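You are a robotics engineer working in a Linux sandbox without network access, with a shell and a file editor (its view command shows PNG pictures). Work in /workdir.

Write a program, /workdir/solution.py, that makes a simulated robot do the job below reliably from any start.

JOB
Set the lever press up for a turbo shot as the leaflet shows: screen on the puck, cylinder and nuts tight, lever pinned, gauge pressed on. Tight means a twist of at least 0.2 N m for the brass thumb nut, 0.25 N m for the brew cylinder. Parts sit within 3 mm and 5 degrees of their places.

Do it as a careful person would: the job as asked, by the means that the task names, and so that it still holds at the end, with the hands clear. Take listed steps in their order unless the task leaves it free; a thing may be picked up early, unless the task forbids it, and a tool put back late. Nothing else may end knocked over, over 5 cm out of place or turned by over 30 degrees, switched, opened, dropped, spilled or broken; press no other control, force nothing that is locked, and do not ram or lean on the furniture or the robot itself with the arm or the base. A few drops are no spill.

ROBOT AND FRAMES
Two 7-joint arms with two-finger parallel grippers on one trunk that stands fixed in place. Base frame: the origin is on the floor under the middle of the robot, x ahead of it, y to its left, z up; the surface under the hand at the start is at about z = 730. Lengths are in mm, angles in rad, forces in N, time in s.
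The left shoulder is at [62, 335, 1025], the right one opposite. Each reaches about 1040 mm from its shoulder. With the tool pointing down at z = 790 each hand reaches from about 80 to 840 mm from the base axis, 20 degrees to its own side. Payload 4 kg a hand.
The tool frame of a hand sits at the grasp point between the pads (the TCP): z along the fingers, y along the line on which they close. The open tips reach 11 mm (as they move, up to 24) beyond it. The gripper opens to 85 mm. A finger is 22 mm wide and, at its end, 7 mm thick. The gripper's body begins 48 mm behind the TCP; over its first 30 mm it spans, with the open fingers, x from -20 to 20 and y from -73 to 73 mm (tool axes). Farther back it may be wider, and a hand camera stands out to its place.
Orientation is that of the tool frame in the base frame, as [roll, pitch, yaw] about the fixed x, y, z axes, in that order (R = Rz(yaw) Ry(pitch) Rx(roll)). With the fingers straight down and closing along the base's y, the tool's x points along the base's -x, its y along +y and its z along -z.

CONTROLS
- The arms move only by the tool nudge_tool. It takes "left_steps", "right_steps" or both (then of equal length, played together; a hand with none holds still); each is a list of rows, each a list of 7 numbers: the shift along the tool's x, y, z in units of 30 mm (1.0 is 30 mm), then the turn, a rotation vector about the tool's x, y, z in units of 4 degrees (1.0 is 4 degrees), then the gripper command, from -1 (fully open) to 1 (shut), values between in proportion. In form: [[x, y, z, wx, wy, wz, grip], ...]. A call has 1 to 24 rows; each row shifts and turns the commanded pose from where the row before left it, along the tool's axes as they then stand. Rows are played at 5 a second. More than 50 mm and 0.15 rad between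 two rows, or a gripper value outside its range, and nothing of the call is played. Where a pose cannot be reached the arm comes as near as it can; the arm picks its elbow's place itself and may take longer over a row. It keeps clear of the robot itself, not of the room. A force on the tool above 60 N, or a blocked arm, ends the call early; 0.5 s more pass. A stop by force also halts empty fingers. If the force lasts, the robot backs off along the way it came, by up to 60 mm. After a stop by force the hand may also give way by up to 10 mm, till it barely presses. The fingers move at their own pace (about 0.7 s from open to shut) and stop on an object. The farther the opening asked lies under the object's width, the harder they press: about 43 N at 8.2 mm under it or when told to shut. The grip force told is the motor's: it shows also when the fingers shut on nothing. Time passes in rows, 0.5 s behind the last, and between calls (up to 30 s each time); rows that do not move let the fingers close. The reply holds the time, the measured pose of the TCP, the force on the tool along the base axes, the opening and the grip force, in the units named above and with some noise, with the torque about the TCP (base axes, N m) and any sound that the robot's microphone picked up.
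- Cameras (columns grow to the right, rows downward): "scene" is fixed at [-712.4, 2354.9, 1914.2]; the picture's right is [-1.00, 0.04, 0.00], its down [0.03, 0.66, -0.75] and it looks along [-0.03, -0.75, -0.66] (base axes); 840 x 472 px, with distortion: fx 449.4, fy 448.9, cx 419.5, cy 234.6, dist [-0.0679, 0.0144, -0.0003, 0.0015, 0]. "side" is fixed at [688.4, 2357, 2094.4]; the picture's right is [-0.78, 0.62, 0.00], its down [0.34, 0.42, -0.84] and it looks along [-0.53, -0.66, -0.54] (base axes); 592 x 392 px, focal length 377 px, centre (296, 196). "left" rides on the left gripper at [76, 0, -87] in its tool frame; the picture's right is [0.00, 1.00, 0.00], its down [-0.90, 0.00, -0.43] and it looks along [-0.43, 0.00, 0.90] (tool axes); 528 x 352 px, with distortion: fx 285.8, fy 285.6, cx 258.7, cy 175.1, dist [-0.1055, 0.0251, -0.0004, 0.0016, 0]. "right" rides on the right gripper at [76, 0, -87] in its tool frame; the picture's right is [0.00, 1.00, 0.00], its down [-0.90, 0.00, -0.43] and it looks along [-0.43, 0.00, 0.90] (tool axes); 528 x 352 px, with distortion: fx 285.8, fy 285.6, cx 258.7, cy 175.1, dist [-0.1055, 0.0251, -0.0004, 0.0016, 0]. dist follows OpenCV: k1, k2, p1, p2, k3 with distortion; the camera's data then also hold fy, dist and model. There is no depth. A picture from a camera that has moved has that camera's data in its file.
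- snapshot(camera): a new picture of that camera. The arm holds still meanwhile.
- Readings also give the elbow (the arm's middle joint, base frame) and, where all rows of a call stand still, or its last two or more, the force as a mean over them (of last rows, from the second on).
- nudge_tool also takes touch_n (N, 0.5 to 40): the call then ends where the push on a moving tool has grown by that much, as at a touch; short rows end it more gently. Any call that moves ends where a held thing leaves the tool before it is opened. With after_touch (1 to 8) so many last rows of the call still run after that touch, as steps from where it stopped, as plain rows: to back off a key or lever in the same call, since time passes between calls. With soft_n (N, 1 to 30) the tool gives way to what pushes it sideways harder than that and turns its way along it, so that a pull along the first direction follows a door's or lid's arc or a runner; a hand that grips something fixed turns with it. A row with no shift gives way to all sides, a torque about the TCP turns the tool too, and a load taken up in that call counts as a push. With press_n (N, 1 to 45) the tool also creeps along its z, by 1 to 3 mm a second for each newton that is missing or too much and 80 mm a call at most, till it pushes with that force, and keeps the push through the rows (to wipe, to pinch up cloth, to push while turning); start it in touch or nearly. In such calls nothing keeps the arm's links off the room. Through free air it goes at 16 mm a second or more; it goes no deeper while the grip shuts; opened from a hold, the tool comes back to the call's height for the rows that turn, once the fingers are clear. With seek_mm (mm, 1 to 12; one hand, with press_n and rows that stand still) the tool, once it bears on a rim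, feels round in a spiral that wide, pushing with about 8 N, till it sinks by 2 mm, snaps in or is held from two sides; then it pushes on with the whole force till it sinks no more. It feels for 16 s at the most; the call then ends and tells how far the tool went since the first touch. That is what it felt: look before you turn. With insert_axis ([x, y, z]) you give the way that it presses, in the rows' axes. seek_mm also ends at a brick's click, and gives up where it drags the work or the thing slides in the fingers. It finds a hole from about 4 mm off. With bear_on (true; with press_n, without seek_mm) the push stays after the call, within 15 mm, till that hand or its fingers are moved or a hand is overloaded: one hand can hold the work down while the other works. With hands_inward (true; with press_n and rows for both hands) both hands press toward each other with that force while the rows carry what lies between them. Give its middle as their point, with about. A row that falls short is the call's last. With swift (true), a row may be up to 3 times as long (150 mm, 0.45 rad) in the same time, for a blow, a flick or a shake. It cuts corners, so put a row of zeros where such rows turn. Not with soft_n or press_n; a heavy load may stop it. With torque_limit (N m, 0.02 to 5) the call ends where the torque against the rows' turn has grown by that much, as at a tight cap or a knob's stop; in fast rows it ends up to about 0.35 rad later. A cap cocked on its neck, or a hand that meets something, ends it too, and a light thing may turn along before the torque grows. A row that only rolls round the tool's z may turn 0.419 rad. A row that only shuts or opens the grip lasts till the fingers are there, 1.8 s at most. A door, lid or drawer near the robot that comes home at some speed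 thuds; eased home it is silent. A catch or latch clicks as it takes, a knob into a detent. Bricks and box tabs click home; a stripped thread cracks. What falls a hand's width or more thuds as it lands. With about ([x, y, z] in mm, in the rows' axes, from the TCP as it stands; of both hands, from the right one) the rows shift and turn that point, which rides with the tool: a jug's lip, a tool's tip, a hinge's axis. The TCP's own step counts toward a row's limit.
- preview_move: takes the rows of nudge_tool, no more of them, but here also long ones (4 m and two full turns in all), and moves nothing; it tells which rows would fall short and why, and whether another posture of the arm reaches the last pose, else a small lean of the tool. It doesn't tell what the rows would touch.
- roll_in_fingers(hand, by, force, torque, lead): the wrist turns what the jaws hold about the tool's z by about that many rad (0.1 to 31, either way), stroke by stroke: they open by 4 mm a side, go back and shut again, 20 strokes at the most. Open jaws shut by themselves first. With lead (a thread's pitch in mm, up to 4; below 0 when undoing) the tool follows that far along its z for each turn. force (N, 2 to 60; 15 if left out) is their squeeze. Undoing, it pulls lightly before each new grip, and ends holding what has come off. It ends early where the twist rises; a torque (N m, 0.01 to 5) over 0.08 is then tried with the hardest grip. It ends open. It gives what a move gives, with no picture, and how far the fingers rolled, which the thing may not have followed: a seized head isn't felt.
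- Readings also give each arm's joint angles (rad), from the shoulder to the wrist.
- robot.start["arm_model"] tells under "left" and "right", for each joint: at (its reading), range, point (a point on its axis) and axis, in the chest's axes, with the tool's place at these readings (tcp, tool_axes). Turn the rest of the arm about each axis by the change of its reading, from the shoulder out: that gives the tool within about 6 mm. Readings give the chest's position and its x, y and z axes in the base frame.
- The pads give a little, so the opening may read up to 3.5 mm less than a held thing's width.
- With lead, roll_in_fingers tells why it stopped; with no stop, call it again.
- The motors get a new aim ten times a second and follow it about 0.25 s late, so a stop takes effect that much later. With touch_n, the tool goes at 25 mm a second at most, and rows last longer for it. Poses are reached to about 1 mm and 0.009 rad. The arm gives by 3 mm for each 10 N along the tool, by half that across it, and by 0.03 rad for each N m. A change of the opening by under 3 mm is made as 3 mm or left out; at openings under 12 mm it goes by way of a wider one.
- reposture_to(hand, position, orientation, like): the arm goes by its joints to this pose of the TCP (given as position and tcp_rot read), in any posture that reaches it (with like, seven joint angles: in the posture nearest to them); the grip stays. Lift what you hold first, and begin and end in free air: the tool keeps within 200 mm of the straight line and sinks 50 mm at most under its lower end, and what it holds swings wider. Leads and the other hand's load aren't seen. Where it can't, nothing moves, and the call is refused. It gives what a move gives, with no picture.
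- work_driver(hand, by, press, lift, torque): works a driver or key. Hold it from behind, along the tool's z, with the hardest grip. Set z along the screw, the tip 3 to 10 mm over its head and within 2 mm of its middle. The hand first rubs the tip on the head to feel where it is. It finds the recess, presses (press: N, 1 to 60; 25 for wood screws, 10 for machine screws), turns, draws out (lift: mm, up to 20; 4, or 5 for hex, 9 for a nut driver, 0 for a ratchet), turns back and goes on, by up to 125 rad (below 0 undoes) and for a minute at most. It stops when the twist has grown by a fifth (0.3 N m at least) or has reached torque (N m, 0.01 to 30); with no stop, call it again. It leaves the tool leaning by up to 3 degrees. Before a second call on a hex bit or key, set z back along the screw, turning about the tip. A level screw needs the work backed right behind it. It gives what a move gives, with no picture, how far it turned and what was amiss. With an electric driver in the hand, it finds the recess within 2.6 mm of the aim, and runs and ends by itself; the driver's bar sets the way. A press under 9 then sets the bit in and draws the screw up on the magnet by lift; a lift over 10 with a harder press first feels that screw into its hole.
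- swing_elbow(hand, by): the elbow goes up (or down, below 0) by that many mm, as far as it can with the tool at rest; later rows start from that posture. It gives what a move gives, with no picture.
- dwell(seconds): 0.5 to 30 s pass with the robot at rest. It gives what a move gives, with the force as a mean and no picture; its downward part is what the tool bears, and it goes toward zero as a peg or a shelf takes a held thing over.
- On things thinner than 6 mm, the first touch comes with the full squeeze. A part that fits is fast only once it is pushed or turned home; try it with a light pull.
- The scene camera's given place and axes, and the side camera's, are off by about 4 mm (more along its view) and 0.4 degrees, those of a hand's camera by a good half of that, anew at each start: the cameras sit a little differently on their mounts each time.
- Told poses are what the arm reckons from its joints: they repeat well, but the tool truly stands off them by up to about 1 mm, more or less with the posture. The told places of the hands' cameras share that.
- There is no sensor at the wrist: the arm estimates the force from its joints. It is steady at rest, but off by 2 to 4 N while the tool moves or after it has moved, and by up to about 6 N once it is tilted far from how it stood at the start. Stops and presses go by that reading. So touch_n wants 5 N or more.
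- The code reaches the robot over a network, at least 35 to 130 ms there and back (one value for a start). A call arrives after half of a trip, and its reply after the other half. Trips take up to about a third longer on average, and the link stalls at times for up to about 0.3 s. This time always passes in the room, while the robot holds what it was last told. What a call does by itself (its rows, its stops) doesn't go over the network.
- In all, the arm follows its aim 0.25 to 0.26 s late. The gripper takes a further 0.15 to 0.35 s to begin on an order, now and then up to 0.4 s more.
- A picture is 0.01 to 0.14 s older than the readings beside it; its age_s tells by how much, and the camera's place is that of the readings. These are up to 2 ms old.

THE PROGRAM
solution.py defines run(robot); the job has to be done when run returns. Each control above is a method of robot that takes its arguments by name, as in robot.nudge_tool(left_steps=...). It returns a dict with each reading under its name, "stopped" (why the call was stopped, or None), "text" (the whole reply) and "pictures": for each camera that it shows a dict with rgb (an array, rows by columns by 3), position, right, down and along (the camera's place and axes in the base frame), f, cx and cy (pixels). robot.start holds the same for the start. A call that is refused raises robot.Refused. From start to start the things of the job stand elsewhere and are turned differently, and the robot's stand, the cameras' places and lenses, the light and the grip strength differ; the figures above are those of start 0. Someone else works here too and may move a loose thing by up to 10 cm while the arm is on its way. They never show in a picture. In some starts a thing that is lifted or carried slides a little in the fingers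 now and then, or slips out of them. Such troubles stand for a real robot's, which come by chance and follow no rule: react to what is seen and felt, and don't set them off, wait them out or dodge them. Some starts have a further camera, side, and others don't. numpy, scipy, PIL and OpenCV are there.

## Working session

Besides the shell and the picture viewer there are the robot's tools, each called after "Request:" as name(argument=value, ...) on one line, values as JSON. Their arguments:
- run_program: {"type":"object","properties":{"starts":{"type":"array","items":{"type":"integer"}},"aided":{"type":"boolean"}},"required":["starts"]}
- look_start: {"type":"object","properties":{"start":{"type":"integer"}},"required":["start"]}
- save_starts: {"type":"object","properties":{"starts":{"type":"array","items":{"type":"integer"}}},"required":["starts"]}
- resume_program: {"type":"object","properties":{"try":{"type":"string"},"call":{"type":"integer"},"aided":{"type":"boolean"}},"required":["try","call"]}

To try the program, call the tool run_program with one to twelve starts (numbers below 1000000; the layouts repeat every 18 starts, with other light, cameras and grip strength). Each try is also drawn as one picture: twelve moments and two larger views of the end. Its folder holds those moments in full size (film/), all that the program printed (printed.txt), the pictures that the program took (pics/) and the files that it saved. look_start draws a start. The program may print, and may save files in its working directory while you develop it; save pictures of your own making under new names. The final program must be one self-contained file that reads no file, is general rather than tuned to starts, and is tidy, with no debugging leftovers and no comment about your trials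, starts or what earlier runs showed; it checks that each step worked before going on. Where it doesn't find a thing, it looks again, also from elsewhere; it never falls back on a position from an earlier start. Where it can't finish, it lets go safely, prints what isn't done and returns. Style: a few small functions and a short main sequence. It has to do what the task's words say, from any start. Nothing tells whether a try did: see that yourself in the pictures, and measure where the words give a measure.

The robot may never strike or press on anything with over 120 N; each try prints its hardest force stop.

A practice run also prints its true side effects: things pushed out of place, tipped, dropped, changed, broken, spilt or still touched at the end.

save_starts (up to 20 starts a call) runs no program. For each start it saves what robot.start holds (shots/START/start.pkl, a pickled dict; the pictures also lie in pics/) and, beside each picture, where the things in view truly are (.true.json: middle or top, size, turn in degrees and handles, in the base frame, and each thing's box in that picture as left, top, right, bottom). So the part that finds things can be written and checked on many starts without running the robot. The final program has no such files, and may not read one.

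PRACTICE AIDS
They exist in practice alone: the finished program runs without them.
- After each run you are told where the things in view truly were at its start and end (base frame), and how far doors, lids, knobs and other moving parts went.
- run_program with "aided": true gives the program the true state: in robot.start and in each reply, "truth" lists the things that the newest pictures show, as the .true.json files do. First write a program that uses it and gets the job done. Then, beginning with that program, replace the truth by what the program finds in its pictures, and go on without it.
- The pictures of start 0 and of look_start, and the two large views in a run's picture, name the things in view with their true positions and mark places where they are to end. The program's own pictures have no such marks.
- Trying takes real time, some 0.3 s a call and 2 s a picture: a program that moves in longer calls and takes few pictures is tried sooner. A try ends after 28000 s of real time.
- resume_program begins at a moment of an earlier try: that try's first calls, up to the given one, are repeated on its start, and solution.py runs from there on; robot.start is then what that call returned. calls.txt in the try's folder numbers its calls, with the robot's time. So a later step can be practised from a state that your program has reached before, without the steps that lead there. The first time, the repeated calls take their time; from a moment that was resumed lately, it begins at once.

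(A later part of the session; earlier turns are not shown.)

```bash
cd /workdir && cat src/h_search.py src/g_view.py
```

```text
# ---------------------------------------------------------------- searching for the parts

CELL, LAYER, BOARD_Z = 3, 5, 740
FALLEN = {"scale": [rx(180)], "glass": [rx(95), rx(180)], "pillar": [rx(90)], "nut": [rx(90)], "screen": [],
          "bridge": [rx(80), rx(-80), rx(110), rx(-110)], "portafilter": [ry(90), ry(-90), ry(180)],
          "basket": [rx(82), rx(180)], "cylinder": [rx(97), rx(180)], "piston": [rx(98)], "lever": [rx(90)],
          "pin": [rx(90)], "gauge": [rx(40), rx(90), rx(180)]}
LEANING = {"bridge": [rx(10), rx(-10)], "scale": [rx(10), rx(-10), ry(18), ry(-18)], "pin": [rx(-15), rx(15)],
           "lever": [rx(25), rx(-25), ry(6), ry(-6)], "portafilter": [rx(8), rx(-8)], "gauge": [rx(22), rx(48)],
           "nut": [rx(30)]}
PRESS_SEEN, SLIDE_SEEN = 0.3, 0.11
SURE = collections.defaultdict(lambda: 0.58, portafilter=0.47, pin=0.42, glass=0.45, leaflet=0.4, board=0.5)


class Scan:
    """What some views show on level planes over a stretch of the table, averaged over the views."""

    def __init__(self, views, low, high, supports=(TABLE_Z, BOARD_Z, BOARD_Z + 9)):
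        self.views, self.low, self.supports = views, np.array(low, float), supports
        self.grid = np.stack(np.meshgrid(*(np.arange(a, b, CELL, np.float32) for a, b in zip(low, high)),
                                         indexing="ij"), axis=-1)
        self.layers, self.masks = {}, [view.open_pixels() for view in views]

    def layer(self, level):
        """The edge directions and the paints (up to 100) on the plane at this level."""
        if level not in self.layers:
            points = np.dstack([self.grid, np.full(self.grid.shape[:2], level * LAYER, np.float32)])
            sums, count = collections.defaultdict(int), 0.3
            for view, mask in zip(self.views, self.masks):
                pixels = view.project(points)
                seen = sample(mask, pixels)
                turn = doubled(unit(np.gradient(pixels, axis=0)))
                edges = sample(view.edge_map(1.6), pixels) * seen[..., None]
                sums["cos"] += 100 * (edges[..., 0] * turn[..., 0] + edges[..., 1] * turn[..., 1])
                sums["sin"] += 100 * (edges[..., 0] * turn[..., 1] - edges[..., 1] * turn[..., 0])
                for paint, image in view.paints.items():
                    sums[paint] += sample(image, pixels) * (seen * np.float32(100 / 255))
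                count += seen
            self.layers[level] = {name: (total / count).clip(-127, 127).astype(np.int8) for name, total in sums.items()}
        return self.layers[level]

    def total(self, points, names, weights):
        """The weighted sum of what shows at these points, with the points shifted to each cell."""
        terms = collections.defaultdict(float)
        for cell, name, weight in zip(np.rint(points / [CELL, CELL, LAYER]).astype(int).tolist(), names, weights):
            terms[(*cell, name)] += weight
        total = np.zeros(self.grid.shape[:2], np.float32)
        for (i, j, level, name), weight in terms.items():
            if abs(i) < total.shape[0] and abs(j) < total.shape[1]:
                here, there = ((slice(max(-k * i, 0), total.shape[0] - max(k * i, 0)),
                                slice(max(-k * j, 0), total.shape[1] - max(k * j, 0))) for k in (1, -1))
                total[here] += self.layer(level)[name][there] * np.float32(weight / 100)
        return total

    def free(self, parts):
        """Which cells have neither the leaflet nor a loose one of these parts over them."""
        free = np.ones(self.grid.shape[:2], np.uint8)
        for part in parts:
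            if part.seat is None and part.kind != "board":
                cells = np.rint((apply(part.pose, part.points)[:, :2] - self.low) / CELL).astype(int)
                free[tuple(cells[((cells >= 0) & (cells < free.shape)).all(axis=1)].T)] = 0
        return cv2.erode(free, np.ones((3, 3)))

    def guesses(self, part, attitude, support, free):
        """The likeliest poses of a part that rests in this attitude at this height, with their merit."""
        centred = attitude @ at(*-part.middle)
        part.pose = resting = raised(centred, support - part.foot(centred))
        eye = np.array([0, 0, 3000.0])
        rims, tangents = part.outline(eye)
        seen = np.flatnonzero(~part.hides(rims, eye) & (np.abs(tangents[:, 2]) < 0.7))
        rims, tangents = (values[seen[::len(seen) // 70 + 1]] for values in (rims, tangents))
        patches, paints = part.patches(eye)
        seen = np.flatnonzero(~part.hides(patches, eye))
        groups = [own[::len(own) // 30 + 1] for paint in np.unique(paints[seen]) for own in [seen[paints[seen] == paint]]]
        turns = 1 if AXES.get(part.kind) == 2 and tilt(attitude) % 180 < 1 else int(np.clip(part.size / 4, 12, 72))
        for turn in map(rz, np.arange(turns) * 360 / turns):
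            normals = -doubled(unit(apply(turn, tangents)[:, :2])) / len(rims)
            edges = self.total(np.tile(apply(turn, rims), (2, 1)), ["cos"] * len(rims) + ["sin"] * len(rims),
                               normals.T.ravel())
            roots = sum(len(own) * np.sqrt(self.total(apply(turn, patches[own]), paints[own], [1 / len(own)] * len(own)))
                        for own in groups)
            merit = blend(edges, (roots / sum(map(len, groups))) ** 2) * free
            for _ in range(8 if turns == 1 else 2):
                i, j = np.unravel_index(merit.argmax(), merit.shape)
                yield float(merit[i, j]), at(*self.grid[i, j]) @ turn @ resting
                merit[max(i - 5, 0):i + 6, max(j - 5, 0):j + 6] = 0


def on_uneven_ground(part, things):
    """Whether the board's edge, a rest or another thing lies under the part, so that it may lean."""
    flat = apply(part.pose, part.points) * [1, 1, 0]
    for thing in things:
        if thing.kind == "board" and np.ptp(np.sign(thing.solids[0].distance(
                apply(inv(thing.pose), flat + [0, 0, BOARD_Z - 5])) - [[-3], [3]])):
            return True
        if thing.clearance(flat + [0, 0, BOARD_Z + 7], 4) < 2.5:
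            return True
    return False


def has_room(part, things):
    """Whether no other thing is in the part's place; the board faces the robot, and so does the leaflet behind it."""
    points = apply(part.pose, part.points[::len(part.points) // 80 + 1])
    if part.kind in ("board", "leaflet"):
        return part.pose[0, 1] > 0.7 and all((inv(thing.pose) @ part.pose)[1, 3] > 170
                                             for thing in things if thing.kind == "board")
    return not any((distance(thing.solids, apply(inv(thing.pose), points)) < 1).mean() > 0.15 for thing in things
                   if thing.kind != "board" and gap(part.frame, thing.frame)[0] < (part.size + thing.size) / 2)


def lies_at_rest(part, things):
    """Whether the part neither floats nor sinks into something."""
    points = apply(part.pose, part.points)
    room = min([points[:, 2].min() - TABLE_Z] + [thing.clearance(points, 6) for thing in things])
    return (part.kind in FIXTURES or -6.5 < room < 4.5) and has_room(part, things)


def settle(part, views, things, mm, leaning=False):
    """Fits a loose part to the views, level unless they clearly show it leaning; returns its likeness."""
    views = [view for view in views if view.shows(apply(part.pose, part.points[::7]), []).mean() > 0.1]
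    start, best, leaning = part.pose, (0, part.pose), leaning or part.leans
    uneven = part.kind not in FIXTURES and on_uneven_ground(part, things)
    if not leaning:
        up = np.abs(part.pose[2, :3]) > 0.8
        spread = part.play(mm) * np.r_[np.where(up, (2 if uneven else 0.6) / mm, 1), np.where(up, 1, 1e-4)]
        fit([part], views, part.frame, spread, things)
        merit = likeness([part], views, things)[0]
        part.pose = raised(part.pose, 0 if uneven else start[2, 3] - part.pose[2, 3])
        best = (merit, part.pose) if lies_at_rest(part, things) else best
    rolled = [part.pose @ rx(roll) for roll in (-18, 18) if part.kind == "lever"]
    for part.pose in [part.pose] * bool(uneven or leaning or tilt(start) > 20) + rolled:
        fit([part], views, part.frame, part.play(min(mm, 3.5)), things)
        merit = likeness([part], views, things)[0]
        leans = np.linalg.norm(part.pose[2, :3] - best[1][2, :3]) * part.size > 9 or part.kind == "nut"
        if (not best[0] or leans and merit > best[0] + 0.025) and lies_at_rest(part, things):
            best = merit, part.pose
    part.pose = best[1]
    return best[0]


def read_needle(gauge, views):
    """Turns the gauge's pose about its axis so that the red needle is where the leaflet has it."""
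    abreast = np.array([[(out, aside, 22) for out in np.arange(0, 15, 0.5)] for aside in np.arange(-2, 2.1, 0.2)])
    lines = np.array([apply(gauge.pose @ rz(angle), abreast) for angle in range(360)])
    red, dark = np.zeros((2, 360))
    for view in views:
        if view.shows(lines[:, 0, -1], []).all():
            colours = sample(view.picture["rgb"], view.project(lines)).mean(axis=2)
            red += (colours @ [1, -1, 0]).max(axis=1)
            dark += (colours @ [1, -1.5, 0]).max(axis=1)
    gauge.pose = gauge.pose @ rz(max(red.argmax() + np.arange(-8, 9), key=lambda angle: dark[angle % 360]) - NEEDLE)


def matches(scan, kind, attitudes, things, leaning=False, tries=6):
    """The likeness and the pose of the best matches for a kind of part, where no other thing is."""
    part, tried, found, free = Part(kind), [], [], scan.free(things)
    supports = {"leaflet": [TABLE_Z], "board": [BOARD_Z], "base": [BOARD_Z]}.get(kind, scan.supports)
    guesses = [guess for attitude in attitudes for z in supports for guess in scan.guesses(part, attitude, z, free)]
    for merit, pose in sorted(guesses, key=lambda guess: -guess[0]):
        if len(tried) == tries or merit < max(0.2, 0.8 * tried[0][0] if found else 0):
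            break
        part.pose = pose
        frame = part.frame
        if any(gap(frame, old)[0] < 8 and gap(frame, old)[1] < 35 for _, old in tried) or not has_room(part, things):
            continue
        if on_uneven_ground(part, things) or not leaning and lies_at_rest(part, things):
            tried.append((merit, frame))
            merit = settle(part, scan.views, things, 3.5, leaning)
            found += [(merit - 0.02 * leaning, part.pose)] if merit else []
    return found


def odd_matches(scan, kind, things):
    """Matches for a part that has fallen over or leans on something."""
    return matches(scan, kind, FALLEN[kind], things) + matches(scan, kind, LEANING.get(kind, [rx(20)]), things, True)


def ranked(found):
    return sorted(found, key=lambda match: -match[0]) + [(0, None)]


def find(scan, parts, things):
    """Gives poses to those of the parts that the scan shows: first the plain cases, then the others."""
    for thorough in (False, True):
        for part in parts:
            if part.pose is None:
                known = [thing for thing in things if thing.pose is not None]
                found = matches(scan, part.kind, [at()], known)
                if thorough and ranked(found)[0][0] < SURE[part.kind] and part.kind not in FIXTURES:
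                    found += odd_matches(scan, part.kind, known)
                part.hints, (merit, pose) = [pose for _, pose in ranked(found)[:-1]], ranked(found)[0]
                if merit > SURE[part.kind] * (0.8 if thorough or part.kind in FIXTURES else 1):
                    part.pose = pose
                    if part.kind == "gauge":
                        read_needle(part, scan.views)


def identify(scan, kind, things):
    """The likeness and the pose of the best match for a kind of part, in whatever attitude."""
    found = matches(scan, kind, [at()], things) + odd_matches(scan, kind, things)
    roll = ry if kind in ("portafilter", "scale") else rx
    for angle in range(25, 180 if AXES.get(kind) == 2 or kind == "lever" else 340, 22):
        found += matches(scan, kind, [roll(angle)], things, True, 1)
    return ranked(found)[0]


# ---------------------------------------------------------------- pictures

MOUNT = at(76, 0, -87.5) @ ry(-25.54) @ rz(90)
OPPONENT = np.array([[0.58, 0.58, 0.58], [1, -1, 0], [0.55, 0.55, -1.1]], np.float32)
TONES = np.array([[1 / 3, 1 / 3, 1 / 3], [1, -1, 0], [0, 1, -1]], np.float32)
PAINTS = {"wood": ((-0.1, 0, 0), (0.3, 0.025, 0.04)), "black": ((-1, -0.11, -0.24), (0.28, 0.05, 0.09)),
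          "red": ((-0.45, 0.56, -0.15), (0.3, 0.12, 0.1)), "walnut": ((-0.8, 0.22, 0.08), (0.25, 0.06, 0.09)),
          "rest": ((-0.45, 0.16, 0.12), (0.3, 0.06, 0.08)), "brass": ((-0.3, 0.08, 0.55), (0.4, 0.08, 0.17)),
          "orange": ((-0.2, 0.19, 0.33), (0.2, 0.05, 0.1)), "coffee": ((-0.7, 0.39, 0.55), (0.2, 0.06, 0.17)),
          "grey": ((0, -0.15, -0.26), (0.3, 0.03, 0.05)), "pale": ((0.3, -0.13, -0.24), (0.22, 0.025, 0.04)),
          "steel": ((0.05, -0.13, -0.24), (0.35, 0.03, 0.05)), "glass": ((0.05, -0.09, -0.17), (0.12, 0.04, 0.06)),
          "paper": ((0.3, -0.11, -0.2), (0.12, 0.03, 0.05))}


def sample(image, pixels):
    """The image's values at these places; zero outside of it."""
    flat = pixels.reshape(-1, pixels.shape[-2], 2).astype(np.float32)
    return cv2.remap(image, flat, None, cv2.INTER_LINEAR).reshape(*pixels.shape[:-1], *image.shape[2:])


def commonest(tones, guess, widths):
    """The typical tone among those that are near a guess."""
    for _ in range(3):
        near = tones[(np.abs(tones - guess) < widths).all(axis=1)]
        guess = np.median(near, axis=0) if len(near) > len(tones) / 50 else guess
    return guess


class View:
    """A picture of a hand's camera, and how that hand stood."""

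    def __init__(self, hand, picture):
        self.hand, self.picture = hand, picture
        self.tool, self.gripper = hand.pose, fingers(float(hand["opening"]))
        self.size = np.array(picture["rgb"].shape[1::-1])

    def image(self):
        return cv2.GaussianBlur(self.picture["rgb"].astype(np.float32), (0, 0), 0.6) @ OPPONENT.T

    @property
    def tones(self):
        """Each pixel's brightness and two colour ratios, as logarithms."""
        return np.log(cv2.GaussianBlur(self.picture["rgb"].astype(np.float32), (0, 0), 0.7) + 10) @ TONES.T

    def paints(self):
        """For each paint, how well each pixel (0 to 255) suits it; colours are measured against the board's."""
        tones = self.tones
        wood = commonest(tones[::3, ::3].reshape(-1, 3), self.hand.wood, (0.35, 0.03, 0.05))
        odds = {paint: np.exp(-0.5 * np.square((tones - wood - mean) / widths) @ np.ones(3, np.float32))
                for paint, (mean, widths) in zip(PAINTS, np.array(list(PAINTS.values()), np.float32))}
        return {paint: (255 * own / (own + odds["wood"] * (paint != "wood") + 0.03)).astype(np.uint8)
                for paint, own in odds.items()}

    @property
    def camera(self):
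        return self.tool @ self.hand.mount

    def project(self, points):
        lens = self.picture
        k1, k2, p1, p2, k3 = map(float, lens["dist"])
        seen = apply(inv(self.camera).astype(points.dtype), points)
        depth = np.maximum(seen[..., 2], 1)
        x, y = (seen[..., 0] / depth).clip(-2, 2), (seen[..., 1] / depth).clip(-2, 2)
        r = x * x + y * y
        gain = 1 + r * (k1 + r * (k2 + r * k3))
        return np.stack([lens["f"] * (x * gain + 2 * p1 * x * y + p2 * (r + 2 * x * x)) + lens["cx"],
                         lens["fy"] * (y * gain + p1 * (r + 2 * y * y) + 2 * p2 * x * y) + lens["cy"]], axis=-1)

    def shows(self, points, things):
        """Which points lie in the picture and are not hidden by the gripper or these things."""
        pixels, eye = self.project(points), self.camera[:3, 3]
        seen = ((pixels > 4) & (pixels < self.size - 5)).all(axis=1)
        low = seen & (pixels[:, 1] > 170)
        if low.any() and self.gripper:
            seen[low] = ~hidden(self.gripper, apply(inv(self.tool), points[low]), self.hand.mount[:3, 3])
        for thing in things:
            if seen.any():
                seen[seen] = ~thing.hides(points[seen], eye)
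        return seen

    def open_pixels(self):
        """An image that is 1 where the gripper is not in the way."""
        mask = np.ones(self.size[::-1], np.float32)
        for solid in self.gripper:
            corners = self.project(apply(self.tool, solid.skin(3)[0])).astype(np.int32)
            cv2.fillConvexPoly(mask, cv2.convexHull(corners), 0)
        return cv2.erode(mask, np.ones((7, 7)))

    def outline(self, parts, things):
        """The parts' visible edge points, and the edges' unit normals in the picture."""
        points, tangents = map(np.vstack, zip(*(part.outline(self.camera[:3, 3]) for part in parts)))
        seen = self.shows(points, things)
        points, tangents = points[seen], tangents[seen]
        along = unit(self.project(points + 0.2 * tangents) - self.project(points))
        return points, along[:, ::-1] * [-1, 1]

    def patches(self, parts, things):
        """For each paint, some visible points of the parts that have it, and how much it counts."""
        points, paints = map(np.concatenate, zip(*(part.patches(self.camera[:3, 3]) for part in parts)))
        for paint in np.unique(paints):
            own = points[paints == paint]
            step = len(own) // 60 + 1
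            own = own[::step][self.shows(own[::step], things)]
            if len(own):
                yield paint, own, np.sqrt(len(own) * step)

    def edges(self):
        """Each pixel's edge normal with its angle doubled, about 1 long on a clear edge."""
        gx, gy = (cv2.Sobel(self.image, -1, *order) / 8 for order in ((1, 0), (0, 1)))
        xx, yy, xy = (gx * gx).sum(axis=2), (gy * gy).sum(axis=2), (gx * gy).sum(axis=2)
        strongest = cv2.dilate(xx + yy, np.ones((3, 3))) + (1.5 + 0.008 * self.image[..., 0]) ** 2
        return np.dstack([xx - yy, 2 * xy]) / strongest[..., None]

    @functools.lru_cache(48)
    def edge_map(self, blur):
        return cv2.GaussianBlur(self.edges, (0, 0), blur) * float(np.hypot(1, blur / 1.2)) if blur else self.edges

    def edges_near(self, pixels, normals, reach):
        """How far along each normal the picture has an edge, and how sure that is."""
        steps = np.arange(-reach - 1, reach + 1.1, 0.5)
        across = pixels[:, None] + normals[:, None] * steps[:, None]
        along = normals[:, None, ::-1] * [1, -1]
        profile = sum(sample(self.image, (across + k * along).clip(0, self.size - 1)) for k in (-1, 0, 1)) / 3
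        slope = np.linalg.norm(profile[:, 2:] - profile[:, :-2], axis=2)
        before, here, after, steps = slope[:, :-2], slope[:, 1:-1], slope[:, 2:], steps[2:-2]
        merit = ((here > before) & (here >= after)) * np.minimum(here, 25) * np.exp(-(steps / reach) ** 2 * 1.4)
        best = np.arange(len(merit)), merit.argmax(axis=1)
        bend = np.minimum(before[best] - 2 * here[best] + after[best], -1e-6)
        offset = steps[best[1]] + (0.25 * (before[best] - after[best]) / bend).clip(-0.5, 0.5)
        return offset, (merit[best] > 0) * ((here[best] - 3) / 10).clip(0, 1)


# ---------------------------------------------------------------- fitting the shapes to pictures

def motions(frame, steps):
    """Rigid motions from rows of shifts (mm) and turns (degrees) along a frame's axes."""
    moves = np.tile(np.eye(4), (len(steps), 1, 1))
    moves[:, :3, :3] = Rotation.from_rotvec(steps[:, 3:], degrees=True).as_matrix()
    moves[:, :3, 3] = steps[:, :3]
    return frame @ moves @ inv(frame)


def moved(moves, points):
    return points @ moves[:, :3, :3].transpose(0, 2, 1) + moves[:, None, :3, 3]


def fit_edges(parts, views, frame, spread, things=(), step=np.zeros(6), reaches=(3, 2, 2)):
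    """Moves the parts as one onto the nearest edges; spread is how free they are along the frame's axes."""
    starts, spread = [inv(motions(frame, step[None])[0]) @ part.pose for part in parts], np.array(spread, float)
    for reach in reaches:
        trials = motions(frame, step + 0.01 * np.eye(6)) @ inv(motions(frame, step[None]))
        slopes, offsets, weights = [np.zeros((0, 6))], [[]], [[]]
        for view in views:
            points, normals = view.outline(parts, [*parts, *things])
            if len(points):
                pixels = view.project(points)
                offset, weight = view.edges_near(pixels, normals, reach)
                slopes.append(((view.project(moved(trials, points)) - pixels) * normals).sum(axis=2).T / 0.01)
                offsets.append(offset)
                weights.append(weight)
        slope, offset, weight = map(np.concatenate, (slopes, offsets, weights))
        change = np.zeros(6)
        for _ in range(6):
            trusted = slope.T * weight / (1 + ((offset - slope @ change) / (0.25 * reach)) ** 2) / 2
            change = np.linalg.solve(trusted @ slope + np.diag(spread**-2), trusted @ offset - step / spread**2)
        step = step + change
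        for part, start in zip(parts, starts):
            part.pose = motions(frame, step[None])[0] @ start
    return step


def doubled(directions):
    """Directions in a plane with their angles doubled, so that opposite ones are the same."""
    x, y = directions[..., 0], directions[..., 1]
    return np.stack([x * x - y * y, 2 * x * y], axis=-1).astype(np.float32)


def blend(edges, paints):
    return np.sqrt(np.maximum(edges, 0.01) * (0.1 + 0.9 * paints))


def likeness(parts, views, things=(), moves=np.eye(4)[None], blur=0):
    """How well the pictures show the parts' edges and paints (0 to 1), after each of these moves."""
    edges, paints, counts, moves = np.zeros(len(moves)), np.zeros(len(moves)), [10, 1], moves.astype(np.float32)
    for view in views:
        points, normals = view.outline(parts, [*parts, *things])
        if len(points):
            step = len(points) // 250 + 1
            found = sample(view.edge_map(blur), view.project(moved(moves, points[::step].astype(np.float32))))
            edges += step * found.reshape(len(moves), -1) @ doubled(normals[::step]).ravel()
            counts[0] += len(points)
            for paint, points, weight in view.patches(parts, [*parts, *things]):
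                found = sample(view.paints[paint], view.project(moved(moves, points.astype(np.float32))))
                paints += weight * found.mean(axis=1) / 255
                counts[1] += weight
    return blend(edges / counts[0], paints / counts[1])


def fit(parts, views, frame, spread, things=(), blurs=(3, 3, 2, 1.5, 1)):
    """Finds the parts near where they are thought to be, by trying many moves and then fitting the edges."""
    random, spread = np.random.default_rng(0), np.array(spread, float)
    starts, best, scatter = [part.pose for part in parts], np.zeros(6), np.diag(spread**2)
    for blur in blurs:
        steps = np.vstack([best, random.multivariate_normal(best, scatter, 250)])
        moves = motions(frame, steps)
        merit = likeness(parts, views, things, moves @ inv(moves[0]), blur)
        order = np.argsort(0.004 * ((steps / spread) ** 2).sum(axis=1) - merit)
        best, near = steps[order[0]], steps[order[:20]] - steps[order[0]]
        scatter = 0.7 * near.T @ near / len(near)
        for part, start in zip(parts, starts):
            part.pose = moves[order[0]] @ start
    return fit_edges(parts, views, frame, spread, things, best)
```

```bash
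cd /workdir && cat src/e_cell.py src/f_grasps.py; cat dev/build.sh dev/stub.sh; sed -n 1,80p dev/wrap.py
```

```text
# ---------------------------------------------------------------- moving among the parts

KINDS = ("board base bridge cylinder basket scale portafilter lever pillar pillar screen piston gauge nut nut pin "
         "glass leaflet").split()
OVER_LOOSE_PARTS, OVER_SEAT, HOVER = 875, 36, 50


def find_corners(ends, heights, reachable, free):
    """Corners of a free way between two poses: direct, over one of these heights, or by random steps from both."""
    if free(*ends):
        return ends
    random, trees = np.random.default_rng(0), [[[end]] for end in ends]
    for count in range(1200):
        own, others = trees[count % 2], trees[1 - count % 2]
        if count < 2 * len(heights):
            path = own[0]
            corner = raised(path[0], max(heights[count // 2] - path[0][2, 3], 0))
        else:
            path, size = own[random.integers(len(own))], random.uniform(0.2, 1.5)
            corner = at(*size * random.normal((0, 0, 50), 50)) @ path[-1] @ spun(size * random.normal(0, (0.15, 0.15, 0.4)))
        if reachable(corner) and free(path[-1], corner):
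            own.append(path + [corner])
            for other in sorted(others, key=lambda other: sum(gap(other[-1], corner)) - other[-1][2, 3])[:2]:
                if free(corner, other[-1]):
                    return shortened((own[-1] + other[::-1])[::-1 if count % 2 else 1], free)
    return None


def shortened(corners, free):
    """The same way without the corners that it can do without."""
    if len(corners) <= 2:
        return corners
    furthest = next((i for i in range(len(corners) - 1, 1, -1) if free(corners[0], corners[i])), 1)
    return corners[:1] + shortened(corners[furthest:], free)


class Cell:
    """The robot's two hands and all that is known of the things around them."""

    def __init__(self, robot):
        self.hands = [Hand(robot, "left"), Hand(robot, "right")]
        self.parts = [Part(kind) for kind in KINDS]
        self["base"].seat = np.eye(4)
        self.random = np.random.default_rng(0)

    def __getitem__(self, kind):
        return next(part for part in self.parts if part.kind == kind)

    def other(self, hand):
        return self.hands[hand is self.hands[0]]

    def empty_hands(self):
        return [hand for hand in self.hands if not hand.load]

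    def things(self, *but):
        return [part for part in self.parts if part.pose is not None and part not in but]

    def loose(self):
        """The parts that are known to lie about."""
        held = [hand.load for hand in self.hands]
        return [part for part in self.things(*held) if part.seat is None and part.kind not in FIXTURES]

    def press(self):
        """The base and the parts that sit on it."""
        return [part for part in self.parts if part.seat is not None]

    def move_press(self, pose):
        for part in self.press():
            part.pose = pose @ part.seat

    def clearance(self, hand, poses, width=None, ignore=(), enough=25.0, alone=False):
        """The room left around the hand at these poses: as it is now, or empty and opened to a width."""
        own = hand.points(width)
        points = np.vstack([apply(pose, own) for pose in poses])
        room = min(points[:, 2].min() - TABLE_Z, enough)
        other = self.other(hand)
        near = apply(inv(other.pose), points)
        near = near[np.hypot(near[:, 0], near[:, 1]) < 140]
        if len(near) and not alone:
            room = min(room, distance(WRIST + fingers(float(other["opening"])), near).min() - 3)
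        for part in self.things(hand.load, *ignore):
            room = min(room, part.clearance(points[points[:, 2] < part.top() + enough], enough))
        return room

    def way(self, hand, goal, pace):
        """Poses that lead to the goal, keep clear of everything, and stay above all loose parts in between."""
        ends, own = (hand.aim, goal), hand.points()
        rooms = np.array([self.clearance(hand, [end]) for end in ends])
        lows = np.array([apply(end, own)[:, 2].min() for end in ends])
        other = self.other(hand).bones(self.other(hand).pose)
        apart = min(140, *(nearest(hand.bones(end), other) - 10 for end in ends))
        if rooms[1] < 0.5 or nearest(hand.bones(goal), other) < 110 or hand.ease(goal) < -0.3:
            raise NoWay(f"the {hand.side} hand has no room at its goal")

        def safe(pose):
            away = (pose - ends)[:, :3, 3]
            floor = min(OVER_LOOSE_PARTS, *(lows - 10 + 2 * np.maximum(np.hypot(away[:, 0], away[:, 1]) - 50, 0)))
            away = np.linalg.norm(away, axis=1)
            need = min(15, *np.maximum(rooms - 1.5 + away / 30, np.minimum(rooms - 1.5 + away / 4, 0)))
            return (apply(pose, own)[:, 2].min() > floor - 1 and nearest(hand.bones(pose), other) > apart
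                    and self.clearance(hand, [pose], enough=max(need, 1)) >= need)

        def free(a, b):
            poses = hand.route(a, b, pace / 2)
            return all(safe(pose) for first in (2, 0, 1, 3) for pose in poses[first::4])

        heights = [OVER_LOOSE_PARTS + max(end[2, 3] - low for end, low in zip(ends, lows)) + mm for mm in range(0, 400, 40)]
        corners = find_corners(ends, heights, lambda pose: hand.ease(pose) > min(0.1, *map(hand.ease, ends)), free)
        if corners is None:
            raise NoWay(f"the {hand.side} hand finds no free way")
        return [pose for a, b in itertools.pairwise(corners) for pose in hand.route(a, b, pace) + [b]]

    def travel(self, hand, goal, again=True):
        stopped = hand.follow(self.way(hand, goal, 32 if hand.load else 45))
        if not stopped and gap(hand.pose, goal)[0] > 4 and again:
            twist = np.degrees(hand["joint angles"][6])
            unwinding = rolls(hand.pose, -hand.sign * twist / 2)
            if abs(twist) > 165 and self.clearance(hand, unwinding) > 0:
                hand.follow(unwinding)
            self.travel(hand, hand.home, False)
            hand.reposture(hand.home)
            self.travel(hand, goal, False)
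        elif stopped or gap(hand.pose, goal)[0] > (200 if goal is hand.home else 5):
            raise Trouble(f"the {hand.side} hand did not arrive ({stopped})")

    def park(self, hand):
        """Takes the hand out of the way, and its arm back into the plain posture."""
        goal = raised(hand.home, -170) if hand.load else hand.home
        if gap(hand.pose, goal)[0] > 10:
            self.travel(hand, goal)
        if not hand.load and np.abs(hand["joint angles"] - hand.posture(hand.home)[1]).max() > 0.4:
            hand.reposture(hand.home)


# ---------------------------------------------------------------- choosing a hand and a grasp

Grasp = collections.namedtuple("Grasp", "pose width opening cost")
Plan = collections.namedtuple("Plan", "cost hand grasp taken placed")

SPINS = [rz(angle) for angle in range(0, 360, 15)]
ALIKE = {"pillar": SPINS + [at(z=110) @ rx(180) @ spin for spin in SPINS],
         "nut": SPINS + [at(z=14) @ rx(180) @ spin for spin in SPINS],
         "screen": SPINS + [at(z=2) @ rx(180) @ spin for spin in SPINS],
         "glass": SPINS, "basket": SPINS, "cylinder": SPINS, "piston": SPINS,
         "pin": [ry(angle) for angle in range(0, 360, 15)], "lever": [at(), rx(180)]}


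def grasps(point, depth, width, turns=(0,), leans=(0,), spare=14, cost=0.0):
    """Grasps with the fingertips some way past a point, leaning about the line on which they close."""
    return [Grasp(at(*point) @ rz(turn) @ ry(lean) @ DOWN @ at(z=depth - tip(width)),
                  width, min(width + spare, 85), cost + abs(lean) / 60)
            for turn in turns for lean in leans]


LEANS, SLIGHT, STEEP = (0, 15, -15, 30, -30), (0, 8, -8, 16, -16), (45, -45, 60, -60)
ALONG, ACROSS, AROUND = (0, 180), (90, -90), range(0, 360, 15)
GRASPS = {
    "scale": grasps((0, 0, 12), 8, 58, ACROSS, LEANS),
    "glass": grasps((0, 0, 26), 14, 54, leans=LEANS, spare=13),
    "pillar": grasps((0, 0, 96), 18, 21.5, leans=LEANS, spare=16) + grasps((0, 0, 85), 2, 21.5, leans=STEEP, cost=1),
    "bridge": grasps((POST_X, 0, 98), 18, 16, ACROSS, LEANS, spare=16)
    + grasps((POST_X, 0, 70), 4, 16, ACROSS, STEEP, cost=1),
    "nut": grasps((0, 0, 7), 5, 27.5) + grasps((0, 0, 7), 3, 27.5, spare=10, cost=1),
    "portafilter": grasps((0, -68, 31), 16, 21, ACROSS, LEANS) + grasps((0, -68, 31), 5, 21, ACROSS, LEANS, cost=1),
    "basket": grasps((0, 0, 22), 9, 59.3, leans=SLIGHT, spare=12),
    "screen": grasps((0, 0, 1), 4, 49, leans=SLIGHT, spare=12),
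    "cylinder": grasps((0, 0, 48), 16, 57.4, leans=SLIGHT, spare=12),
    "piston": grasps((0, 0, 76), 15, 11, spare=16) + grasps((0, 0, 75), 5, 11, leans=(30, -30, *STEEP), cost=0.5),
    "lever": [grasp for turn, lean, cost in ((180, -30, 0), (180, -15, 0.3), (180, -45, 0.3), (180, 0, 0.8),
                                             (0, 45, 1), (0, 30, 1.3))
              for grasp in grasps((90, 0, 0), 8 - abs(lean) / 8, 21.6, [turn], [lean], cost=cost)],
    "pin": grasps((0, -19.5, 0), 6, 15.6, [90]) + grasps((0, -19.5, 0), 6, 15.6, [-90], cost=0.3),
    "gauge": grasps((0, 0, 16), 9, 39.3, AROUND) + grasps((0, 0, 16), 6, 39.3, AROUND, LEANS[1:], cost=0.5),
}
PINCHES = {
    "scale": [(at(0, y, 7) @ rz(90), 58, False) for y in (0, -15, 15)],
    "glass": [(at(z=24), 54, True)],
    "pillar": [(at(z=z), 21.5, True) for z in (60, 75, 90)],
    "bridge": [(at(POST_X, 0, z) @ rz(turn), width, False) for z in (45, 90) for turn, width in ((0, 12.5), (90, 16))]
    + [(at(60 * k, 0, 6), 21.6, False) for k in SIDES],
    "nut": [(at(z=9), 27.5, True)],
    "portafilter": [(at(0, y, 32) @ ALONG_Y, 21, True) for y in (-68, -85)] + [(at(z=23), 68, True)],
    "basket": [(at(z=21), 59.3, True), (at(z=6), 53.2, True)],
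    "screen": [(at(z=1), 49, True)],
    "cylinder": [(at(z=z), 57.4, True) for z in (30, 45)] + [(at(z=6), 69.2, True)],
    "piston": [(at(z=76), 11, True), (at(z=33), 16, True), (at(z=7), 44.6, True)],
    "lever": [(at(x), 22, False) for x in (65, 90)] + [(at(x) @ ALONG_X, 22, True) for x in (112, 130, 150)],
    "pin": [(at(y=-15) @ ALONG_Y, 15.6, True), (at(), 42, False)],
    "gauge": [(at(z=15), 39.3, True)],
}


def alike(part, *poses):
    """A run of poses for a part, in each of the ways round in which the part looks the same."""
    return [[pose @ turn for pose in poses] for turn in ALIKE.get(part.kind, [at()])]


def awkwardness(hand, poses):
    """How hard a run of tool poses is on the arm, or None if it cannot do them."""
    if max(tilt(pose @ DOWN) for pose in poses) > 100:
        return None
    ease = min(map(hand.ease, poses))
    if ease < 0:
        return None
    rolls = np.array([hand.posture(pose)[1][6] for pose in poses])
    if np.abs(np.diff(rolls)).max() > 2:
        return None
    return 2 * max(1 - ease, 0) + 0.15 * abs(rolls.mean()) + tilt(poses[0] @ DOWN) / 90


def best_run(cell, hand, part, grasp, runs, limit=np.inf):
    """Of several runs of poses for a part, the one that suits this hand and grasp best: its cost and first pose."""
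    tools = [[pose @ grasp.pose for pose in (*run, run[0] @ grasp.pose @ at(z=-HOVER) @ inv(grasp.pose))]
             for run in runs]
    rated = [(awkwardness(hand, poses), i) for i, poses in enumerate(tools)]
    best = limit, None
    for cost, i in sorted(pair for pair in rated if pair[0] is not None):
        if cost >= best[0]:
            break
        room = cell.clearance(hand, tools[i], grasp.opening, ignore=[part], enough=8, alone=True)
        if room > 0.5 and cost + (8 - room) / 3 < best[0]:
            best = cost + (8 - room) / 3, runs[i][0]
    return best


def choose(cell, part, runs, hands, styles):
    """The best way to take a part and bring it through one of these runs of poses, whose first is its place."""
    best = Plan(np.inf, None, None, None, None)
    for grasp, hand in itertools.product(sorted(styles, key=lambda grasp: grasp.cost), hands):
        if grasp.cost < best.cost:
            taking, taken = best_run(cell, hand, part, grasp, alike(part, part.pose), best.cost - grasp.cost)
            if taken is not None:
                placing, placed = best_run(cell, hand, part, grasp, runs, best.cost - grasp.cost - taking)
                if placed is not None:
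                    best = Plan(grasp.cost + taking + placing, hand, grasp, taken, placed)
    return best if best.hand else None


def least_tilted(part, grasp):
    """The attitude nearest to upright in which a part can be put down with this grasp."""
    axis, hand = unit(np.cross(grasp.pose[:3, 2], DOWNWARD)), apply(grasp.pose, hand_points(grasp.opening))
    attitudes = (spun(axis * np.radians(angle)) for angle in np.arange(max(tilt(grasp.pose @ DOWN) - 55, 0), 180, 6))
    return next((pose for pose in attitudes if apply(pose, hand)[:, 2].min() > part.foot(pose) - 1.5), at())


def pinched(part, pinch, style):
    """The grasp across a pinch with this turn about it, lean, depth, shift along the pads and spare opening."""
    (frame, width, is_round), (turn, lean, depth, shift, spare) = pinch, style
    pose = frame @ rz(turn if is_round else 180 * round(turn / 180)) @ ry(lean) @ at(shift, 0, depth - tip(width))
    cost = max(7 - depth, 0) / 4 + abs(shift) / 20 + max(12 - spare, 0) / 6
    cost += width / 60 + np.linalg.norm(frame[:3, 3] - part.middle) / 80
    return Grasp(pose, width, min(width + spare, 85), cost)


def rated(cell, hand, part, taken, grasp):
    """The plan to take a part with this grasp; it costs 100 and more if the hand has no room."""
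    tools = [taken @ grasp.pose, taken @ grasp.pose @ at(z=-HOVER)]
    cost = awkwardness(hand, tools)
    if cost is None:
        return Plan(np.inf, hand, grasp, taken, None)
    (most_upright,) = min(alike(part, at()), key=lambda turn: round((turn[0] @ grasp.pose)[2, 2], 3))
    taken, grasp = taken @ inv(most_upright), grasp._replace(pose=most_upright @ grasp.pose)
    room = cell.clearance(hand, tools, grasp.opening, [part], 8)
    closing = [(grasp.width + 1.5, 0)] + [(grasp.opening - 4, back) for back in (0, 12, 25)]
    around = min(part.clearance(apply(tools[0] @ at(z=-back), hand_points(width)), 1) for width, back in closing)
    clash = max(0.5 - room, 0) + max(-around, 0)
    cost += grasp.cost + (8 - room) / 3 + tilt(grasp.pose @ DOWN) / 90 + min(tilt(least_tilted(part, grasp)) / 5, 2.5)
    return Plan(cost + (100 + 3 * clash) * (clash > 0), hand, grasp, taken, None)


def improvise(cell, part):
    """A plan to take a part however it lies or is held: the best of many random grasps, varied to get better."""
    low, high = np.array([(-400, -400, 1.5, -7, 6), (400, 400, 14, 7, 18)])
    choices = cell.empty_hands(), PINCHES[part.kind], alike(part, part.pose)
    held, random, tried = any(hand.load is part for hand in cell.hands), cell.random, []
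    while len(tried) < 400:
        hand, pinch, (taken,) = (options[random.integers(len(options))] for options in choices)
        grasp = pinched(part, pinch, style := random.uniform(low, high))
        if tilt((at() if held else taken) @ grasp.pose @ DOWN) < random.uniform(10, 90):
            tried.append((rated(cell, hand, part, taken, grasp), taken, pinch, style))
    for _ in range(800):
        plan, taken, pinch, style = sorted(tried, key=lambda entry: entry[0].cost)[random.integers(len(tried)) // 40]
        style = (style + random.uniform() * random.normal(0, (12, 12, 3, 3, 3))).clip(low, high)
        tried.append((rated(cell, plan.hand, part, taken, pinched(part, pinch, style)), taken, pinch, style))
    return min((plan for plan, *_ in tried if plan.cost < 100), key=lambda plan: plan.cost, default=None)


def under_handle(cell, points):
    """Whether the portafilter's handle, once it is in the press, is in the way of a hand above these points."""
    x, y, _ = apply(inv(cell["base"].pose), points).T
    return ((np.abs(x) < 55) & (-185 < y) & (y < 0)).any()


def free_places(cell, hand):
    """Poses on bare stretches of the board into which a hand can put its load, the handiest first."""
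    part, grasp, board = hand.load, hand.grasp._replace(pose=inv(hand.hold)), cell["board"]
    centred = least_tilted(part, grasp) @ at(*-part.middle)
    centred, things = raised(centred, -part.foot(centred)), cell.things(part, board)
    shadow = apply(centred, part.points[::len(part.points) // 100 + 1])
    spots = [board.pose @ at(x, y) for x in range(-375, 376, 30) for y in range(-120, 121, 30)]
    spots.sort(key=lambda spot: np.hypot(spot[0, 3] - 430, spot[1, 3] / 2) + gap(spot, part.frame)[0] / 3)
    for room, spot, turn in itertools.product((32, 14), spots, SPINS[::2]):
        points, place = apply(spot @ turn, shadow), spot @ turn @ centred
        on_board = apply(inv(board.pose), points)
        if ((np.abs(on_board[:, :2]) < (410, 150)).all() and not under_handle(cell, points)
                and distance(board.solids[1:], on_board).min() > room / 2
                and all(thing.clearance(points, room) == room for thing in things)
                and best_run(cell, hand, part, grasp, [[raised(place, 5)]], 60 / room + 1.5)[1] is not None):
            yield place
#!/bin/bash
# builds the self-contained solution.py from src/
cd /workdir; cat src/*.py > solution.py; python3 -c "import ast;ast.parse(open('solution.py').read())" && wc -l solution.py
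#!/bin/bash
# stub.sh 'args' : solution.py = logging wrapper
printf "import sys; sys.path.insert(0,'/workdir/dev')\nimport wrap\ndef run(robot): wrap.run(robot%s)\n" "${1:+, $1}" > /workdir/solution.py; cat /workdir/solution.py
"""dev wrapper: the program of src/ with logging, state dumps and resuming"""
import sys,json,os,time,pickle,traceback
sys.path.insert(0,'/workdir/dev')
import load as P
from load import np,at,apply,inv,gap,heading,tilt,raised
from aid import NAMES,CENTRE
from lib0 import Rec
P.cv2.setNumThreads(1)
S=type('S',(),{})();S.n=0;S.truth=[];S.t=0;S.pic=0;S.cell=None;S.step=0;S.drop=None;S.dropping=None;S.random=np.random.default_rng(0)
S.file=None
def log(*a): print('%3d %4.0f'%(S.n,S.t),*a,flush=True,file=S.file)
def say(*a):
    print(*a,flush=True,file=S.file)
    if S.file and a[0].startswith('Not done'): print(*a)
P.print=say
class Robot(Rec):
    def __getattr__(s,n):
        f=Rec.__getattr__(s,n)
        def g(**k):
            S.n+=1;cut=False
            if S.drop and n=='nudge_tool' and S.drop[0]+'_steps' in k:
                key=S.drop[0]+'_steps';rows=k[key]
                if S.drop[1]<len(rows):
                    i=S.drop[1];rows=(rows+[[0]*7]*3)[:min(i+4,24)];k[key]=rows[:i]+[[*x[:6],S.drop[2]] for x in rows[i:]];cut=True;S.drop=None
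                else: S.drop[1]-=len(rows)
            r=f(**k);S.t=r.get('t',S.t)
            if cut: r=dict(r,stopped='in row n: DROP TEST the held thing left the tool')
            if n=='snapshot': S.pic+=1
            if r.get('truth'): S.truth=r['truth']
            if r.get('heard'): log('   HEARD',r['heard'])
            st=r.get('stopped')
            if st and 'as much as was asked' not in st and 'torque grew' not in st: log('   STOP',st[8:110])
            if 'short' in r.get('text',''): log('   SHORT',[l[:160] for l in r['text'].split('\n') if 'short' in l])
            return r
        return g
def err(p,pose=None):
    pose=p.pose if pose is None else pose
    if pose is None or p.kind not in CENTRE: return ''
    c=apply(pose,np.array(CENTRE[p.kind],float));T=[x for x in S.truth if NAMES.get(x['name'])==p.kind]
    if not T: return 'e=?'
    x=min(T,key=lambda x:np.linalg.norm(x['centre']-c));e=c-x['centre']
    y='' if p.kind in P.AXES and p.kind!='gauge' else ' y%+.1f'%((heading(pose)-x['yaw']+90)%180-90)
    return 'e=(%.1f %.1f %.1f)%s t%.0f/%.0f'%(*e,y,tilt(pose),x['tilt'])
def wrap(name,after=None,before=None):
    f=getattr(P,name,None)
    if f is None: return
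    def g(*a,**k):
        b=before(*a,**k) if before else None
        t=time.process_time();r=f(*a,**k);S.cpu=time.process_time()-t
        if after: after(r,b,*a,**k)
        return r
    setattr(P,name,g)
def dump(tag,*a):
    S.dumps=getattr(S,'dumps',0)+1
def state(cell):
    return dict(n=S.n,parts=[(p.kind,p.pose,p.seat,p.last_seen) for p in cell.parts],mounts=[h.mount for h in cell.hands],woods=[h.wood for h in cell.hands],
        hands=[(cell.parts.index(h.load) if h.load else None,h.hold,tuple(h.grasp) if h.grasp else None,h.width) for h in cell.hands])
def restore(cell,st):
    for h,w in zip(cell.hands,st['woods']): h.wood=w
    for p,(k,pose,seat,ls) in zip(cell.parts,st['parts']): p.pose,p.seat,p.last_seen=pose,seat,ls
    for h,m,(l,hold,g,w) in zip(cell.hands,st['mounts'],st['hands']): h.mount=m;h.load=None if l is None else cell.parts[l];h.hold=hold;h.grasp=g and P.Grasp(*g);h.width=w
def w_attempt(cell,step,*a):
    S.cell=cell;log('=====',S.step,step.__name__,*a,'pics',S.pic,'cpu %.0f'%time.process_time());pickle.dump(state(cell),open('step%02d.pkl'%S.step,'wb'));S.step+=1
wrap('attempt',before=w_attempt)
def w_look(hand):
    if S.cell: pickle.dump(state(S.cell),S.states);S.states.flush()
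wrap('look',before=w_look)
def w_find(r,b,scan,parts,things):
    log('find %.0fs'%S.cpu,'missing',[p.kind for p in parts if p.pose is None],[(p.kind,*p.frame[:3,3].round().astype(int).tolist(),round(tilt(p.pose))) for p in parts if p.pose is not None and p in b] if len(b)<5 else '','true',[truth(p.kind) for p in parts if p.pose is None or len(b)<5 and p in b])
wrap('find',w_find,lambda scan,parts,things:[p for p in parts if p.pose is None])
wrap('prepare',lambda r,b,cell,part,*a,**k:log('plan',part.kind,r.hand.side,'cost %.2f lean %.0f cpu %.1f'%(r.cost,tilt(r.placed@r.grasp.pose@P.DOWN),S.cpu)))
def w_examine(r,b,cell,hand,part,hover): log('examine',part.kind,'m=%.2f'%S.merit,'d=%.1f/%.1f'%gap(b,part.frame),err(part))
wrap('examine',w_examine,lambda cell,hand,part,hover:part.frame)
wrap('study',lambda r,b,cell,part:log('study',part.kind,b,r,'m=%.2f'%S.ident,part.pose is not None and part.frame[:3,3].round(),err(part),'true',truth(part.kind),'cpu %.0f'%S.cpu),lambda cell,part:part.frame[:3,3].round())
wrap('identify',lambda r,b,*a:setattr(S,'ident',r[0]));S.ident=0
wrap('hand_over',lambda r,b,cell,hand:log('hand_over',hand.side,'->',r.side,r.load.kind,err(r.load)))
wrap('settle',lambda r,b,*a,**k:setattr(S,'merit',r))
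def w_take(r,b,cell,part,plan):
    log('took w=%.1f'%plan.hand['opening'])
    if S.dropping and S.dropping(part): S.drop=[plan.hand.side,int(S.random.integers(0,S.rows)),max(1-2*(plan.grasp.width+14)/85,-1)];log('DROP',part.kind,'at row',S.drop[1])
```

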